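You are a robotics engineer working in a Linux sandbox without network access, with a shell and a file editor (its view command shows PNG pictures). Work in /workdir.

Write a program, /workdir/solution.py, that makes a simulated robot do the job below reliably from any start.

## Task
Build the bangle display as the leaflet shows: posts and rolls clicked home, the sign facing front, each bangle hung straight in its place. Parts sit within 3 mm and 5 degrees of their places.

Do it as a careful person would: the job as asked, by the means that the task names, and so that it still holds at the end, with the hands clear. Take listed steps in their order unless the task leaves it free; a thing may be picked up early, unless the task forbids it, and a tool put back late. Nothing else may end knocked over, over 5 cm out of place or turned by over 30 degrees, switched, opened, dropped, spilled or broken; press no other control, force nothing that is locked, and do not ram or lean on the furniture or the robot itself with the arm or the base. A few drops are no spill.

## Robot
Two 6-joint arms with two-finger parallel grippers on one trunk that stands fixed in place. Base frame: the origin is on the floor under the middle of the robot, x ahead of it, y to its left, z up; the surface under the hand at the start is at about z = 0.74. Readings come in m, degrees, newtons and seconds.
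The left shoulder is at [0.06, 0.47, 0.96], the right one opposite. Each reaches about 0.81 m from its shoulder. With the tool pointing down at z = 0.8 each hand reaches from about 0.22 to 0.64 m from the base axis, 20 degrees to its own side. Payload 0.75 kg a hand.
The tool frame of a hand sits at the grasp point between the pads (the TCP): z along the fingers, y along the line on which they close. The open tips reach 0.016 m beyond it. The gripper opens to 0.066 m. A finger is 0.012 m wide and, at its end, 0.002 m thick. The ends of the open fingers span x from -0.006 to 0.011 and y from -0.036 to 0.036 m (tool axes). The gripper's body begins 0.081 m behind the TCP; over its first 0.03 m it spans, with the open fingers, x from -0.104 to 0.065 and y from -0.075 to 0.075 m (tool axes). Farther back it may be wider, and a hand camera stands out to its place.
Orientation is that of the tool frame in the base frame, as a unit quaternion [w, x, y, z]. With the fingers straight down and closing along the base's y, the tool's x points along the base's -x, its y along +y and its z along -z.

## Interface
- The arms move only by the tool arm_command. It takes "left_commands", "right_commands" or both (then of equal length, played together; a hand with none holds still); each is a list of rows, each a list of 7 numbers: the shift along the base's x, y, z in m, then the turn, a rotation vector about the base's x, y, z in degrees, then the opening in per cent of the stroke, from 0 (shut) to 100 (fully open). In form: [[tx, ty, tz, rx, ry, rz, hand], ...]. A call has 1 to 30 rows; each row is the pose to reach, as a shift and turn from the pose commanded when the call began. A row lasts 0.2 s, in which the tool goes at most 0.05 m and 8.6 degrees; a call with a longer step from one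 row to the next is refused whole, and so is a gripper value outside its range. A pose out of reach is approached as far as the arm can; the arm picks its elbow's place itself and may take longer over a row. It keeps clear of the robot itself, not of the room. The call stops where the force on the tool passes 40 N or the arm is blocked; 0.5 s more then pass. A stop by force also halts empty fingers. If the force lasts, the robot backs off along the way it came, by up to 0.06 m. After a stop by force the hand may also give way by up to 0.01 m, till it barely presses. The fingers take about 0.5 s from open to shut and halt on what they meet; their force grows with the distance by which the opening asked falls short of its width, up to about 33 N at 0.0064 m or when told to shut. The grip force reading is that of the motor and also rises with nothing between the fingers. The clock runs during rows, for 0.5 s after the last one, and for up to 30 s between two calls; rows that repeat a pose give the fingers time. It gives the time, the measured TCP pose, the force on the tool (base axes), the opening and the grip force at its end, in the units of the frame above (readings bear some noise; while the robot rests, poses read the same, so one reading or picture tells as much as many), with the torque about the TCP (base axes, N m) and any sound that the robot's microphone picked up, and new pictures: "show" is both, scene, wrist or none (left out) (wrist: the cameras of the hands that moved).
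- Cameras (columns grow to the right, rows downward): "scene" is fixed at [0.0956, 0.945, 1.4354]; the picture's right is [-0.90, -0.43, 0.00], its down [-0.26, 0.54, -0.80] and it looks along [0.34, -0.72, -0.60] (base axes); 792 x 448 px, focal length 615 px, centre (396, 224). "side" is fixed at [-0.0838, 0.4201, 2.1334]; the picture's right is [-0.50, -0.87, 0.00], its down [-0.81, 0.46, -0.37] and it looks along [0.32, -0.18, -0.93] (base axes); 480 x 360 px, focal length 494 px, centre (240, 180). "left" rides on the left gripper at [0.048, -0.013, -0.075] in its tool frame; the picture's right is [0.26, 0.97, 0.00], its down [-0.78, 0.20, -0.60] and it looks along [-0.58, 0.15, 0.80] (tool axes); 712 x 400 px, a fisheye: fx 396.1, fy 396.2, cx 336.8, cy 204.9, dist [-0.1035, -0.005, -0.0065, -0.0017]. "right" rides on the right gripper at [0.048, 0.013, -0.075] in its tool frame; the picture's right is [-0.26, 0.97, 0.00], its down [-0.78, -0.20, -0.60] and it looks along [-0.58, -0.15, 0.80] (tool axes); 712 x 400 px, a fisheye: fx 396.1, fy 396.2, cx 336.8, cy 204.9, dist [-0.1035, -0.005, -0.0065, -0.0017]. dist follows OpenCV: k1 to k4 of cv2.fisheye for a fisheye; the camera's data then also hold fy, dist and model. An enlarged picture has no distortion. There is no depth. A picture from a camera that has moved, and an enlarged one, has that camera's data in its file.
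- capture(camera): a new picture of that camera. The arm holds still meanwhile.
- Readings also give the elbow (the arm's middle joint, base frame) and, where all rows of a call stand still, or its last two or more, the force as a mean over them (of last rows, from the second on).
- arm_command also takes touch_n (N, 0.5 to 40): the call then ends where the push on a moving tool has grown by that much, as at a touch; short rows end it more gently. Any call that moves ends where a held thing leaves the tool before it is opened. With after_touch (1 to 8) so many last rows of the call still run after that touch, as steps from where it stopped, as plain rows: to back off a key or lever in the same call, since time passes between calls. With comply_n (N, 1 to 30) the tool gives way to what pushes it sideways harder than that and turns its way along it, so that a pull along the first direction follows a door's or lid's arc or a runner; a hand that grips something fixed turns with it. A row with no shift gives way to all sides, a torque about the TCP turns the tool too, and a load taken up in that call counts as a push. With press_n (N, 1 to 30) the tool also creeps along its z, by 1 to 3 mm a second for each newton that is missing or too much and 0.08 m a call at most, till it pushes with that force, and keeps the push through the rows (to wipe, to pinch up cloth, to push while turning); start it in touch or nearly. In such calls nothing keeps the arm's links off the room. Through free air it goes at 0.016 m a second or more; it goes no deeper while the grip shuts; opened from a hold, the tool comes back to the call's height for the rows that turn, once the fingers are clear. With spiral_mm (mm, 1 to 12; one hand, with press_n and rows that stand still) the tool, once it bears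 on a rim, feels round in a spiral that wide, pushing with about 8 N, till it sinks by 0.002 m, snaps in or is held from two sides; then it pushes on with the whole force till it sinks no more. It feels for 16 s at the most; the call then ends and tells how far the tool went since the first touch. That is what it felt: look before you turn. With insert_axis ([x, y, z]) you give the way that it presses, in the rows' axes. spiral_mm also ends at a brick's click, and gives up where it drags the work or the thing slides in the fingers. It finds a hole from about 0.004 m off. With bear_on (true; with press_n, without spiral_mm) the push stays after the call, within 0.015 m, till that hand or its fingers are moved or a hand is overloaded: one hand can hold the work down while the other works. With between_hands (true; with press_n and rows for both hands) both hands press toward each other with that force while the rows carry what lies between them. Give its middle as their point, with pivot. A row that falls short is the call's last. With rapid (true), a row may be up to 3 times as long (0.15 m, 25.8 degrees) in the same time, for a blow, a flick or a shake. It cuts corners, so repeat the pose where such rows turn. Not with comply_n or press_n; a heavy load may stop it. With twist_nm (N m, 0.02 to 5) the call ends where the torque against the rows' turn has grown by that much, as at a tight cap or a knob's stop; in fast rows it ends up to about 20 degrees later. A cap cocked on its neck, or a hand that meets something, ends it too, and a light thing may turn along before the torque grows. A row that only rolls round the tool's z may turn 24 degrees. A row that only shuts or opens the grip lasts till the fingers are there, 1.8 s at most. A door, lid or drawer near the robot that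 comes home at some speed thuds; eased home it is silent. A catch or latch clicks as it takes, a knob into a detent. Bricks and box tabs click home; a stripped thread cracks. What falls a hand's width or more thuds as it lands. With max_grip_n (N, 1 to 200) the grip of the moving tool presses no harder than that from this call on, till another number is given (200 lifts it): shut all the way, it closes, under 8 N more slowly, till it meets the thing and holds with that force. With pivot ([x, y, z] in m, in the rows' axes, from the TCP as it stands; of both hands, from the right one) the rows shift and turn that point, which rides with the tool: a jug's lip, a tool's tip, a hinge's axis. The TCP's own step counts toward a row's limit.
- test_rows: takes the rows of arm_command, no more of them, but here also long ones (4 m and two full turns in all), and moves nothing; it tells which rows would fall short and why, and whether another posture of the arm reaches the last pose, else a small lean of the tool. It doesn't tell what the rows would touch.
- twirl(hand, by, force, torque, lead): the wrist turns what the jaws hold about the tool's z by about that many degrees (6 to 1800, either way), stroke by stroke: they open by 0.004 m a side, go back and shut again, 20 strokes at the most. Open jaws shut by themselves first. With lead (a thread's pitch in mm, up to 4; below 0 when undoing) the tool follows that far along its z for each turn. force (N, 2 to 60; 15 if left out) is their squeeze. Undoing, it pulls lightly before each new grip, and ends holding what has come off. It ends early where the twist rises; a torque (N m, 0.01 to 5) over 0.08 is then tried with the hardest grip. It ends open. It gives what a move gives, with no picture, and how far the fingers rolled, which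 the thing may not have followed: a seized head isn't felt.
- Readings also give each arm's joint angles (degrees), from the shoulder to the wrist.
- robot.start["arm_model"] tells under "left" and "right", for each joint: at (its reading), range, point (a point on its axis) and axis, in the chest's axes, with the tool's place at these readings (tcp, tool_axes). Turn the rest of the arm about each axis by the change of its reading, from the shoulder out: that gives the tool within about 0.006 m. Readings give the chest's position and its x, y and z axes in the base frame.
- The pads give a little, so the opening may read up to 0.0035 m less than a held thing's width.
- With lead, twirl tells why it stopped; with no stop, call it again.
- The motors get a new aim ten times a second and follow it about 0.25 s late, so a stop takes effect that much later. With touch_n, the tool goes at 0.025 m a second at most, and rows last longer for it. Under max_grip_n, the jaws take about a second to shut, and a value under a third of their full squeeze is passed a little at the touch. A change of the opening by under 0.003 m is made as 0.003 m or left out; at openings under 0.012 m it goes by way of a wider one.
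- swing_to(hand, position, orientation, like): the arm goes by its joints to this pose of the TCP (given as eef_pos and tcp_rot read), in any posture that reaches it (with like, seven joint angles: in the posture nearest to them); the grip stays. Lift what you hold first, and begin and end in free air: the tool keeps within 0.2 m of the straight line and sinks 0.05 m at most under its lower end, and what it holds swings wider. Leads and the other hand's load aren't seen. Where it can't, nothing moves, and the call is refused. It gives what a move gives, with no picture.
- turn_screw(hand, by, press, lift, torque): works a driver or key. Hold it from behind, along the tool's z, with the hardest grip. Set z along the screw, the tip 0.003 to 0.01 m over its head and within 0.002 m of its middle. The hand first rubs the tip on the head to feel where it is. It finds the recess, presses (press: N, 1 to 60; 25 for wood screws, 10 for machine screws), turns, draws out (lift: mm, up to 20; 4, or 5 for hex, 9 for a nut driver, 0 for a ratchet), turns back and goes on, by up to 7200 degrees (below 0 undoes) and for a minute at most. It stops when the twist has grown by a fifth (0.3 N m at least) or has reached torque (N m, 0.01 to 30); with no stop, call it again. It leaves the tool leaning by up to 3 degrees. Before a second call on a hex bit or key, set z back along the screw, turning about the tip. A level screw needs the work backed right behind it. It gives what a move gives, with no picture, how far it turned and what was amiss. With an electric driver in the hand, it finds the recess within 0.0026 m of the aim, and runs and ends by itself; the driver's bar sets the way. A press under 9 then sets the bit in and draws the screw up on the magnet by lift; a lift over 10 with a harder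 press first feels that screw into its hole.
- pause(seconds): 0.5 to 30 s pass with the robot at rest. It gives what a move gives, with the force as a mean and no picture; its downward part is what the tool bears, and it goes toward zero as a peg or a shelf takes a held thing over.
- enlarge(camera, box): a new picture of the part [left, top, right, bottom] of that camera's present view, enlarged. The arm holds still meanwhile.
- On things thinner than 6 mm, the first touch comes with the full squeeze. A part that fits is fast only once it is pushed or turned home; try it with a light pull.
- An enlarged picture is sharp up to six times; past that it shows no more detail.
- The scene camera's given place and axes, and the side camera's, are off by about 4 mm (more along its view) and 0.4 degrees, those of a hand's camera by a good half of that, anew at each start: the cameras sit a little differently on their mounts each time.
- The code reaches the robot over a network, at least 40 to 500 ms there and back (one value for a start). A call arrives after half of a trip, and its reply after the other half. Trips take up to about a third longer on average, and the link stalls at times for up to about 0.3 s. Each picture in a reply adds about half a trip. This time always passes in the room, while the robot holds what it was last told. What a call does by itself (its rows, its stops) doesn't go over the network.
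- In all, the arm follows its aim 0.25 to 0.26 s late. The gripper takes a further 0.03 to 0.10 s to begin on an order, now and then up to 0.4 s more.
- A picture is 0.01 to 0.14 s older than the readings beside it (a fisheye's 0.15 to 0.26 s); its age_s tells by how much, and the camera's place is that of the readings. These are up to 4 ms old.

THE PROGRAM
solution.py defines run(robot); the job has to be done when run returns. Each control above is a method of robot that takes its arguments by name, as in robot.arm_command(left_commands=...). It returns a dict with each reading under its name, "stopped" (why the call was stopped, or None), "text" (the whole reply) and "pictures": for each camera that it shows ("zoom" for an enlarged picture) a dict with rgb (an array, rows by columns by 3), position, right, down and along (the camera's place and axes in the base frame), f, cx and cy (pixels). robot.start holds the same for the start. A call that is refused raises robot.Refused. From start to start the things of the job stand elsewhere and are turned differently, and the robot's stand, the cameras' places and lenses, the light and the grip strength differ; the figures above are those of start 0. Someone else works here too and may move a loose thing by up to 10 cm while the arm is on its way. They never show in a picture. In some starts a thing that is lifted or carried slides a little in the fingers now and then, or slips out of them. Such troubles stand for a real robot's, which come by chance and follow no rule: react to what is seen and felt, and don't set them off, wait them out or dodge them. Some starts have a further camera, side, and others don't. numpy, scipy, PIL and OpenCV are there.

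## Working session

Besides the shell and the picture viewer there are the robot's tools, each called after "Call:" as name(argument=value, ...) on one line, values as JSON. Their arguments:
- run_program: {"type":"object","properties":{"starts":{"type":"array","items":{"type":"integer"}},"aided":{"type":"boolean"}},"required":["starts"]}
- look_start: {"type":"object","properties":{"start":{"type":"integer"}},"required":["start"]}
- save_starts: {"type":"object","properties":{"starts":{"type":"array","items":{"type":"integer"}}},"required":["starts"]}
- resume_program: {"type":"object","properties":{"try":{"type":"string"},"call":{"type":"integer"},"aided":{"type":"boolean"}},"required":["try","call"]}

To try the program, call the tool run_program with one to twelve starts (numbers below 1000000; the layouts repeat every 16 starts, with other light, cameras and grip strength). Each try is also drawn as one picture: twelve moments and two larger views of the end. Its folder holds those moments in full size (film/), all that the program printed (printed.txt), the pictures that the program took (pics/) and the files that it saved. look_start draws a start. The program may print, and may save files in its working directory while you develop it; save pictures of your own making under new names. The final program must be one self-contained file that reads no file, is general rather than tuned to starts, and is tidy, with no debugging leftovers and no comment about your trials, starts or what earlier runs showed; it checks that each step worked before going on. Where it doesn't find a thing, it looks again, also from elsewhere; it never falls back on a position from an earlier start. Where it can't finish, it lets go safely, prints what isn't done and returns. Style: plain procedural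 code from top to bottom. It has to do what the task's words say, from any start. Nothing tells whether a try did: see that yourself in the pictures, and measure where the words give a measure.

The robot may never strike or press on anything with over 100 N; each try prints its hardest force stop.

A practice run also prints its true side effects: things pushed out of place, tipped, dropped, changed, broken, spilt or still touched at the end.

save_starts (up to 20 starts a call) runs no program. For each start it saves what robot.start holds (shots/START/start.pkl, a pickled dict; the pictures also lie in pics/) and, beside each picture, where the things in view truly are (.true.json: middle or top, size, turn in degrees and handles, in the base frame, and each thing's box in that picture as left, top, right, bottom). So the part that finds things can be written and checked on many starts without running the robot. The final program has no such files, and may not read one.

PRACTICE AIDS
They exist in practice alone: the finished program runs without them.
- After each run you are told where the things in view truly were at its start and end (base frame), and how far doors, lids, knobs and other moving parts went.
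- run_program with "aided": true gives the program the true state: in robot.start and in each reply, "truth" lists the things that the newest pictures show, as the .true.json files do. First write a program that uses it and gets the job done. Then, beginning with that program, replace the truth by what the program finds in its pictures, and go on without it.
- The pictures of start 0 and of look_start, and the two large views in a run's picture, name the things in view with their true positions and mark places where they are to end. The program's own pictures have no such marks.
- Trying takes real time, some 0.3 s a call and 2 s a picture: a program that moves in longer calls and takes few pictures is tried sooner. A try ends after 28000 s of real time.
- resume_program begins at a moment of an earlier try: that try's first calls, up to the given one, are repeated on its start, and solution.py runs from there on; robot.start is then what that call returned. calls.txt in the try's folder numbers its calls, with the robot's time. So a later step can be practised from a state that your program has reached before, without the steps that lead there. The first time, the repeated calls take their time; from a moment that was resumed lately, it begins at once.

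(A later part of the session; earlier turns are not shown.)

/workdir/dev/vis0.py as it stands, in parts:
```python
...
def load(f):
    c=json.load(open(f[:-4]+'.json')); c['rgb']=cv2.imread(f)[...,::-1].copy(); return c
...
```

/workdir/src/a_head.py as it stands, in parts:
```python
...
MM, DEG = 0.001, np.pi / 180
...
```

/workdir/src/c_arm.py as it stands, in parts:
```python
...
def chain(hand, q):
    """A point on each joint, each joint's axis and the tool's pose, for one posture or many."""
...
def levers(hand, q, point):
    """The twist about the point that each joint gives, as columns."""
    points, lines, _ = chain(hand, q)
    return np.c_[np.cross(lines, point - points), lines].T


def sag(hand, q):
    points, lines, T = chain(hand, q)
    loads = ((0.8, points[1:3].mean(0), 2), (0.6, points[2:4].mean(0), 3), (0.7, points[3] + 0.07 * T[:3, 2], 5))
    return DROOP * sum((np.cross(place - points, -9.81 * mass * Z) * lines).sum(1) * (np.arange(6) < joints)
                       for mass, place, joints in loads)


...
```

```bash
cd /workdir && cut -c1-200 runs/011_start3/log.txt | grep -v "grip . * 66" | sed -n '18,200p' | grep -v "hover miss"
```

```text
118   observed short post [ 1.29 -1.56 18.92]mm [-0.44 -0.2   0.19]deg truth ([0.436, 0.0, 0.818], 89.0, 1)
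124   bear 1 part-seat [-0.4   0.03  8.98]mm [-0.56  0.62  0.3 ]deg F[-1.5  4.   3.4] w16.8 dq [ 0.26  0.95 -0.34  0.07 -0.25 -0.23]
125   bear 2 part-seat [-0.21 -0.01  1.94]mm [-0.65  0.86  0.66]deg F[-2.7  5.7  7.6] w16.8 dq [ 0.21  1.25  0.04  0.01 -0.57 -0.82]
126   bear 4 part-seat [-0.07 -0.56  1.91]mm [-1.16  0.77  0.9 ]deg F[-3.   5.6 11.5] w16.8 dq [ 0.22  1.46  0.18 -1.63 -0.93 -0.22]
127   bear 6 part-seat [-0.47 -0.73  1.7 ]mm [-1.75  1.42  1.61]deg F[-1.7  3.8 12.8] w16.8 dq [ 0.12  1.75  0.69 -2.07 -1.22 -0.41]
128   bear 8 part-seat [-1.08 -1.12  1.58]mm [-2.33  1.95  1.93]deg F[ 0.3 -0.4 15.8] w16.8 dq [ 0.02  2.18  0.83 -2.99 -1.25 -0.33]
129      >> arm_command None ['heard: snap']
129   bear 10 part-seat [-1.95 -1.28  0.82]mm [-2.94  2.68  2.51]deg F[ 1.5  0.6 18.5] w16.8 dq [-0.09  2.52  1.15 -3.51 -1.36 -0.42]
130   bear 0.0 part-seat [-0.45 -1.44  0.44]mm [-1.03  0.59  0.45]deg F[-4.3  2.3  1.8] w16.8 dq [ 0.3   0.78 -0.23  0.85 -0.09  0.19]
130   let_go left t=367
131    grip left 33 -> 32.9
135   grip left 66 -> 65.8
139  refine short post 2 0.92 [-0.12  0.03  0.44]mm [ 0.1  -0.01  0.39]deg o139_006
139  observed short post [-0.08 -0.13  0.44]mm [ 0.1  -0.01  0.41]deg truth ([0.435, 0.001, 0.8], 90.0, 0)
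139 build_in tall post t=394
139  locate tall post t=394
141   located tall post [ 473. -237.  749.] err [-8. -2.  1.] z [ 0. -1. -0.] o141_007
141  pick tall post t=402
141   choice right z [-0.    0.47 -0.88] y [1. 0. 0.] at [ -8.   0. 118.] [ 12.  33. 102.  40.  45.  74.]
144   refine tall post 1 0.97 [ 1.29 -0.31  1.23]mm [ 0.02  0.1  -0.22]deg o144_008
147   settle [-0.39  0.37 -0.23]mm [ 0.18 -0.03  0.12]deg F [ 5.2  1.6 -2.4]
148   grip right 0 -> 22.7
149  put tall post right t=421
156   anchor left True 0.85 [-0.58 -3.84  1.27]mm [ 0.29 -0.42  0.45]deg 
159   refine tall post 2 0.92 [5.98 0.15 1.12]mm [-0.14 -1.73 -0.09]deg o159_009
159   observed tall post [ 4.87 -0.01 28.15]mm [-0.56 -1.59 -0.02]deg truth ([0.502, 0.001, 0.865], 90.0, 2)
166   refine tall post 2 0.94 [ 0.07 -0.15 -0.96]mm [ 0.04  0.08 -0.11]deg o166_010
166   observed tall post [-1.07 -0.71 24.52]mm [-0.41  0.24 -0.07]deg truth ([0.499, 0.001, 0.862], 90.0, 1)
173   refine tall post 2 0.93 [-0.11  0.03  0.02]mm [-0.07 -0.03  0.07]deg o173_011
173   observed tall post [-1.66 -0.14 25.66]mm [-0.29  0.17  0.12]deg truth ([0.498, 0.001, 0.863], 90.0, 0)
180   refine tall post 2 0.92 [ 0.42  0.43 -0.11]mm [ 0.03 -0.05  0.  ]deg o180_012
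180   observed tall post [-1.71 -0.02 15.25]mm [-0.46 -0.02  0.28]deg truth ([0.498, 0.001, 0.853], 90.0, 0)
190   refine tall post 2 0.92 [-0.06 -0.35  1.  ]mm [-0.    0.    0.15]deg o190_013
190   observed tall post [-1.63 -1.49 16.27]mm [-0.29  0.09  0.14]deg truth ([0.498, -0.001, 0.853], 90.0, 0)
195   bear 1 part-seat [-0.07  0.31 12.85]mm [0.19 0.06 0.01]deg F[-1.1 -1.1  5.9] w22.7 dq [ 0.31  1.44  0.13  0.4  -0.07  0.46]
196   bear 2 part-seat [-3.3  -0.03  1.92]mm [ 0.21  0.63 -0.51]deg F[-2.2 -2.2  7.4] w22.7 dq [ 0.14  1.46  0.43  0.28 -0.6   0.75]
197   bear 4 part-seat [-2.77  1.29  1.61]mm [ 0.63  0.62 -0.52]deg F[-0.1 -0.7 11. ] w22.7 dq [ 0.2   1.68  0.62  1.98 -0.49  0.41]
198   bear 6 part-seat [-3.97  1.52  1.25]mm [ 1.29  1.49 -1.2 ]deg F[ 1.8  0.8 13.2] w22.7 dq [ 0.41  2.02  1.16  2.2  -0.64  0.83]
199      >> arm_command None ['heard: snap']
199   bear 8 part-seat [-5.44  2.38  0.26]mm [ 2.04  2.25 -1.57]deg F[ 0.8 -1.4 15.5] w22.7 dq [ 0.6   2.45  1.31  2.84 -0.44  0.86]
200   bear 0.0 part-seat [0.2  0.6  0.46]mm [ 0.45  0.06 -0.23]deg F[0.  1.2 2.2] w22.7 dq [ 0.32  0.92  0.09 -0.19  0.04 -0.3 ]
200   let_go right t=573
201    grip right 39 -> 38.8
205   grip right 66 -> 65.8
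210  refine tall post 2 0.98 [ 0.38 -0.09  0.54]mm [ 0.15  0.01 -1.2 ]deg o210_014
210  observed tall post [0.16 0.17 0.54]mm [ 0.15  0.01 -1.2 ]deg truth ([0.5, 0.0, 0.838], 89.0, 0)
210 build_in black roll t=601
210  locate black roll t=601
221   located black roll [479. 221. 760.] err [2. 4. 1.] z [0. 0. 1.] o221_015
221  pick black roll t=632
221   choice left z [-0.23 -0.41 -0.88] y [-0.87  0.49 -0.  ] at [-0.  8. 32.] [-17.  42.  79. -27.  69. -62.]
225   refine black roll 1 0.97 [-4.52 -4.76 -0.98]mm [-0.11  0.05  0.11]deg o225_016
230   settle [-0.35 -1.02  0.58]mm [-0.16  0.14 -0.27]deg F [-0.5  0.1 -3.4]
231   grip left 0 -> 24.5
232  put black roll left t=660
239   refine black roll 2 0.67 [-0.72  1.   -1.14]mm [ 0.29 -0.01  0.14]deg o239_017
239   refine black roll 2 0.67 [-0.72  1.   -1.14]mm [ 0.29 -0.01  0.14]deg o239_018
239   refine black roll 2 0.67 [-0.  0. -0.]mm [0. 0. 0.]deg o239_019
239   observed black roll [-2.2   1.42 20.77]mm [0.63 0.21 0.3 ]deg truth ([0.432, 0.002, 0.88], -90.0, 1)
245   refine black roll 2 0.67 [ 0.37 -0.13  0.12]mm [-0.12  0.03  0.  ]deg o245_020
245   refine black roll 2 0.67 [ 0.37 -0.13  0.12]mm [-0.12  0.03  0.  ]deg o245_021
245   refine black roll 2 0.67 [-0.  0. -0.]mm [-0.  0. -0.]deg o245_022
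245   observed black roll [-1.35 -0.78 23.91]mm [ 0.08  0.25 -0.06]deg truth ([0.433, 0.0, 0.883], -90.0, 0)
250   refine black roll 2 0.69 [-0.65 -0.37  0.15]mm [ 0.11  0.62 -0.35]deg o250_023
250   refine black roll 2 0.70 [-0.66 -0.39  0.15]mm [ 0.12  0.63 -0.35]deg o250_024
250   refine black roll 2 0.69 [0.   0.02 0.  ]mm [-0.02 -0.    0.  ]deg o250_025
250   observed black roll [-3.47 -1.84 11.48]mm [-0.03  1.   -0.68]deg truth ([0.432, -0.001, 0.87], -90.0, 0)
255   refine black roll 2 0.69 [ 0.6   1.14 -0.67]mm [ 0.15 -1.11  0.32]deg o255_026
255   refine black roll 2 0.69 [ 0.6   1.14 -0.67]mm [ 0.15 -1.12  0.32]deg o255_027
255   refine black roll 2 0.69 [0. 0. 0.]mm [ 0.   -0.01  0.  ]deg o255_028
255   observed black roll [-1.05  0.69 11.81]mm [ 0.18 -0.86  0.32]deg truth ([0.433, 0.0, 0.871], -90.0, 0)
258   bear 1 part-seat [0.09 0.93 3.68]mm [ 0.05 -0.29  0.04]deg F[0.9 1.2 2.4] w24.5 dq [-0.22  0.86 -0.01 -0.08  0.36  0.4 ]
259   bear 2 part-seat [-0.01  0.99  0.66]mm [ 0.11 -0.52 -0.48]deg F[-1.5  1.9  4.7] w24.5 dq [-0.2   1.12  0.26  0.15  0.1   0.03]
260   bear 4 part-seat [-0.04  1.    0.61]mm [ 0.26 -0.68 -0.53]deg F[-0.9  0.5  6.8] w24.5 dq [-0.12  1.39  0.45  0.59  0.29  0.17]
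261   bear 6 part-seat [0.05 0.92 0.54]mm [ 0.19 -0.78 -0.58]deg F[-1.   1.1 10. ] w24.5 dq [-0.12  1.68  0.53  1.37  0.59  0.04]
262   bear 8 part-seat [0.17 1.3  0.52]mm [ 0.68 -1.2  -0.9 ]deg F[-2.3  1.4 11.9] w24.5 dq [0.06 1.92 0.91 1.33 0.58 0.24]
263   bear 10 part-seat [0.27 1.43 0.47]mm [ 0.94 -1.16 -1.09]deg F[-2.5  1.5 13.7] w24.5 dq [0.08 2.   1.5  1.78 0.3  0.35]
264   bear 12 part-seat [0.43 1.72 0.39]mm [ 1.22 -1.73 -1.37]deg F[ 1.5 -3.9 16.1] w24.5 dq [0.25 2.39 1.51 1.91 0.71 0.34]
265   bear 14 part-seat [0.64 1.98 0.2 ]mm [ 1.48 -2.39 -1.61]deg F[ 5.2 -6.3 16.6] w24.5 dq [0.44 2.84 1.38 2.02 1.31 0.33]
266      >> arm_command None ['heard: snap']
266   bear 16 part-seat [ 0.72  2.26 -0.48]mm [ 1.8  -2.8  -1.93]deg F[ 1.7 -5.7 18.3] w24.5 dq [0.58 3.08 1.55 2.22 1.55 0.3 ]
267   bear 0.0 part-seat [ 0.55  0.87 -0.59]mm [ 0.19 -1.1  -1.07]deg F[ 2.7 -0.5  2.9] w24.5 dq [-0.13  0.79 -0.01 -0.8   0.26 -0.63]
267   let_go left t=750
268    grip left 40 -> 40.6
272   grip left 66 -> 65.5
275  refine black roll 2 0.53 [ 0.12 -0.1   0.13]mm [-0.09 -0.36 -1.45]deg o275_029
275  refine black roll 2 0.53 [ 0.12 -0.1   0.13]mm [-0.1  -0.36 -1.45]deg o275_030
275  refine black roll 2 0.53 [ 0. -0. -0.]mm [ 0. -0.  0.]deg o275_031
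275  observed black roll [ 0.16 -0.04  0.13]mm [-0.1  -0.37 -1.45]deg truth ([0.435, 0.001, 0.859], -91.0, 0)
275 build_in cream roll t=772
275  locate cream roll t=772
277   located cream roll [ 538. -195.  760.] err [-7. -2.  1.] z [ 0.   -0.01  1.  ] o277_032
277  pick cream roll t=779
277   choice right z [-0.15  0.66 -0.74] y [0.97 0.22 0.  ] at [ -0. -10.  30.] [12. 51. 69. 47. 68. 68.]
279   refine cream roll 1 0.98 [0.91 0.26 1.51]mm [-0.04 -0.02 -0.32]deg o279_033
284   settle [1.89 1.11 3.89]mm [ 0.24 -0.75  0.09]deg F [ 3.3  0.4 -2. ]
285   grip right 0 -> 24.5
286      >> arm_command stopped in row 6 (right hand): the held thing left the tool; the commanded pose is now the measured one ['stopped in row 6 (right hand): the held thing left the tool; the comma
286   SETBACK the cream roll slipped out
286 Traceback (most recent call last): | 1697, in run | 1703, in experiment | 1560, in build_in | 1422, in pick | 418, in glide | 375, in play | 349, in check | <run_path>.Setback: the cream roll slip
286 end t=798 real 594 cpu 20 ['plinth', 'sign', 'short post', 'tall post', 'black roll']
```

View /workdir/runs/011_start3/film.png

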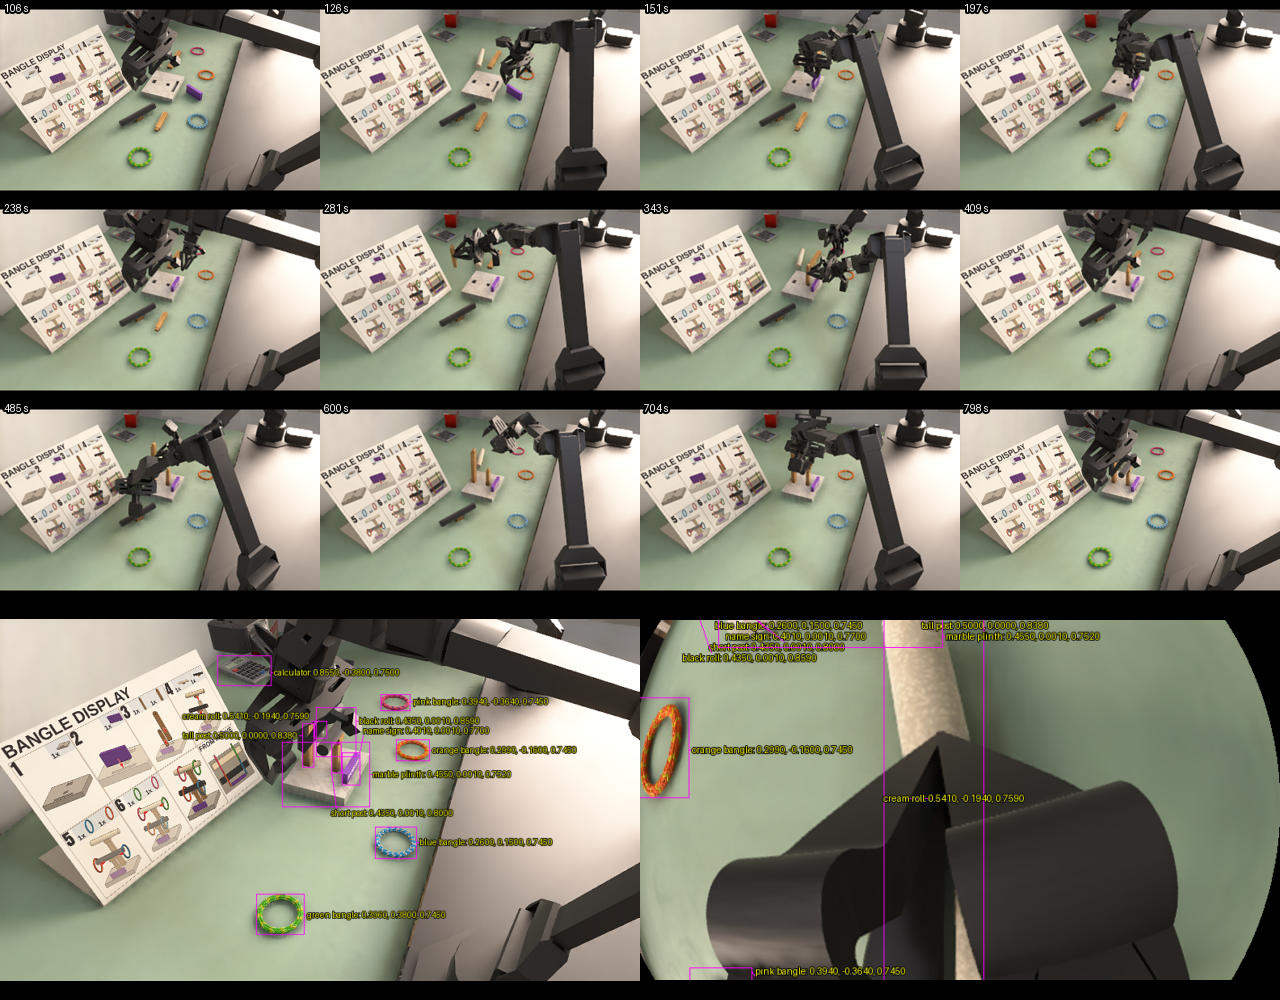

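```bash
cd /workdir && grep -l -i "dither\|decay" dev/*.py; grep "hover miss" runs/011_start3/log.txt | cut -c1-110; cat > dev/t2.py <<'E'
exec(open('/workdir/dev/lib.py').read())
R=pickle.load(open('runs/011_start3/replies.pkl','rb'))
rows=[]
for (n,name,kw,r,_),(n2,_,_,_,A) in zip(R,R[1:]):
    if name!='arm_command' or r['stopped']: continue
    h=list(kw)[0].split('_')[0]; a=A[h]; q=a['q']; T=chain(h,q)[2]
    J=levers(h,q,T[:3,3]); tau=-J.T@np.r_[r[h+'_contact_force'],r[h+'_ft_torque']]
    rows.append((n,a['aim']-q,tau,sag(h,q)))
    if 279<=n<=286: print(n,(a['aim']+sag(h,q)-q)/DEG,a['trim']/DEG,a['way'],q/DEG)
D=np.array([r[1] for r in rows]);TA=np.array([r[2] for r in rows]);S=np.array([r[3] for r in rows])
for j in range(6):
    A=np.c_[D[:,j],S[:,j],np.ones(len(D))]; c=np.linalg.lstsq(A,TA[:,j],rcond=None)[0]; print(j,c,np.std(TA[:,j]-A@c),np.std(TA[:,j]))
print(R[-1][3]['stopped']); print([ (x[0],x[3].get('right_width'),x[3].get('right_grip_force')) for x in R[-3:]])
E
python3 dev/t2.py
```

```text
 99   hover miss [-0.28 -0.58  0.35]mm [-0.11 -0.02 -0.06]deg F [-2.4  5.7  1.7]
106   hover miss [ 0.29 -0.46  0.85]mm [ 0.12 -0.05 -0.12]deg F [-2.1  5.2  2. ]
113   hover miss [-0.02 -0.59 -0.09]mm [-0.17 -0.03  0.2 ]deg F [-2.6  5.7  1.5]
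123   hover miss [ 0.1  -0.46  0.68]mm [-0.14  0.13 -0.01]deg F [-2.7  5.   2.4]
153   hover miss [0.81 0.06 0.8 ]mm [-0.11 -0.03 -0.01]deg F [-0.2 -0.4  1.9]
160   hover miss [ 0.46 -0.61 -1.3 ]mm [-0.18  0.01 -0.19]deg F [-0.1 -0.6  1.7]
167   hover miss [ 0.36 -0.39 -0.82]mm [-0.01 -0.05 -0.1 ]deg F [-0.6 -1.9  0.7]
174   hover miss [ 0.17 -0.07  0.19]mm [-0.13 -0.22  0.08]deg F [1.7 0.5 1.1]
184   hover miss [ 0.54 -1.16 -0.05]mm [ 0.03 -0.02 -0.11]deg F [ 0.5 -0.9  1.1]
194   hover miss [ 0.35 -0.17  0.61]mm [-0.07  0.09 -0.28]deg F [-1.  -0.3  1.4]
235   hover miss [-0.1   0.8  -1.03]mm [0.1  0.01 0.28]deg F [ 1.  -0.7  1.4]
241   hover miss [-0.13 -0.5   0.11]mm [ 0.03  0.05 -0.02]deg F [ 1.8 -1.1  1.1]
246   hover miss [-0.64 -1.31 -0.41]mm [-0.07  0.03 -0.11]deg F [ 1.9 -0.6  2.5]
251   hover miss [-0.14 -0.23 -0.77]mm [-0.13  0.13  0.12]deg F [-1.7  1.5  1.8]
257   hover miss [ 0.33  0.11 -0.16]mm [-0.06 -0.    0.08]deg F [-1.9  1.4  1.2]
280 [ 0.27  0.46  0.03  0.11 -0.52  0.06] [0. 0. 0. 0. 0. 0.] [ 1.  1. -1.  1. -1. -1.] [13.12 53.09 68.2  47.79 66.04 68.18]
281 [ 0.27  0.55 -0.16 -0.09 -0.42 -0.2 ] [ 0.01 -0.07  0.14 -0.11 -0.2   0.06] [ 1. -1.  1. -1. -1.  1.] [14.96 55.3  67.75 49.1  63.69 67.48]
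282 [ 0.24 -0.98  0.79 -0.16 -0.45  0.16] [-0.   -0.23  0.25 -0.05 -0.25 -0.04] [-1. -1.  1.  1. -1. -1.] [15.   55.29 67.99 48.65 63.53 67.91]
283 [-0.27 -1.11  0.57  0.25 -0.29 -0.6 ] [-0.01 -0.36  0.17  0.03 -0.18 -0.22] [-1. -1. -1.  1.  1. -1.] [14.98 55.26 68.32 48.71 63.31 67.84]
284 [-0.32 -0.69 -0.34  0.06  0.23 -0.22] [-0.01 -0.36  0.17  0.03 -0.18 -0.22] [-1. -1. -1.  1.  1. -1.] [15.02 54.72 68.11 48.98 63.26 67.29]
285 [-0.27 -0.65 -0.34 -0.03  0.08 -0.03] [-0.01 -0.36  0.17  0.03 -0.18 -0.22] [-1. -1.  1. -1.  1.  1.] [14.98 54.67 68.11 49.07 63.41 67.09]
0 [35.77  0.    0.  ] 0.6314279067424727 0.6571091448758892
1 [150.88  61.77   1.43] 1.5073193614719094 2.4540128717394882
2 [150.29 212.54  -0.46] 1.0557893807728795 1.7777752682520576
3 [39.58 46.18  0.09] 0.3300086825727575 0.6068558656836519
4 [49.29 88.3  -0.16] 0.7916158259409954 0.8773166317189779
5 [6.92 0.   0.  ] 0.1010959897243527 0.11746932917591212
stopped in row 6 (right hand): the held thing left the tool; the commanded pose is now the measured one
[(284, 0.0479, 0.1), (285, 0.0245, 33.0), (286, 0.0, 25.3)]
```

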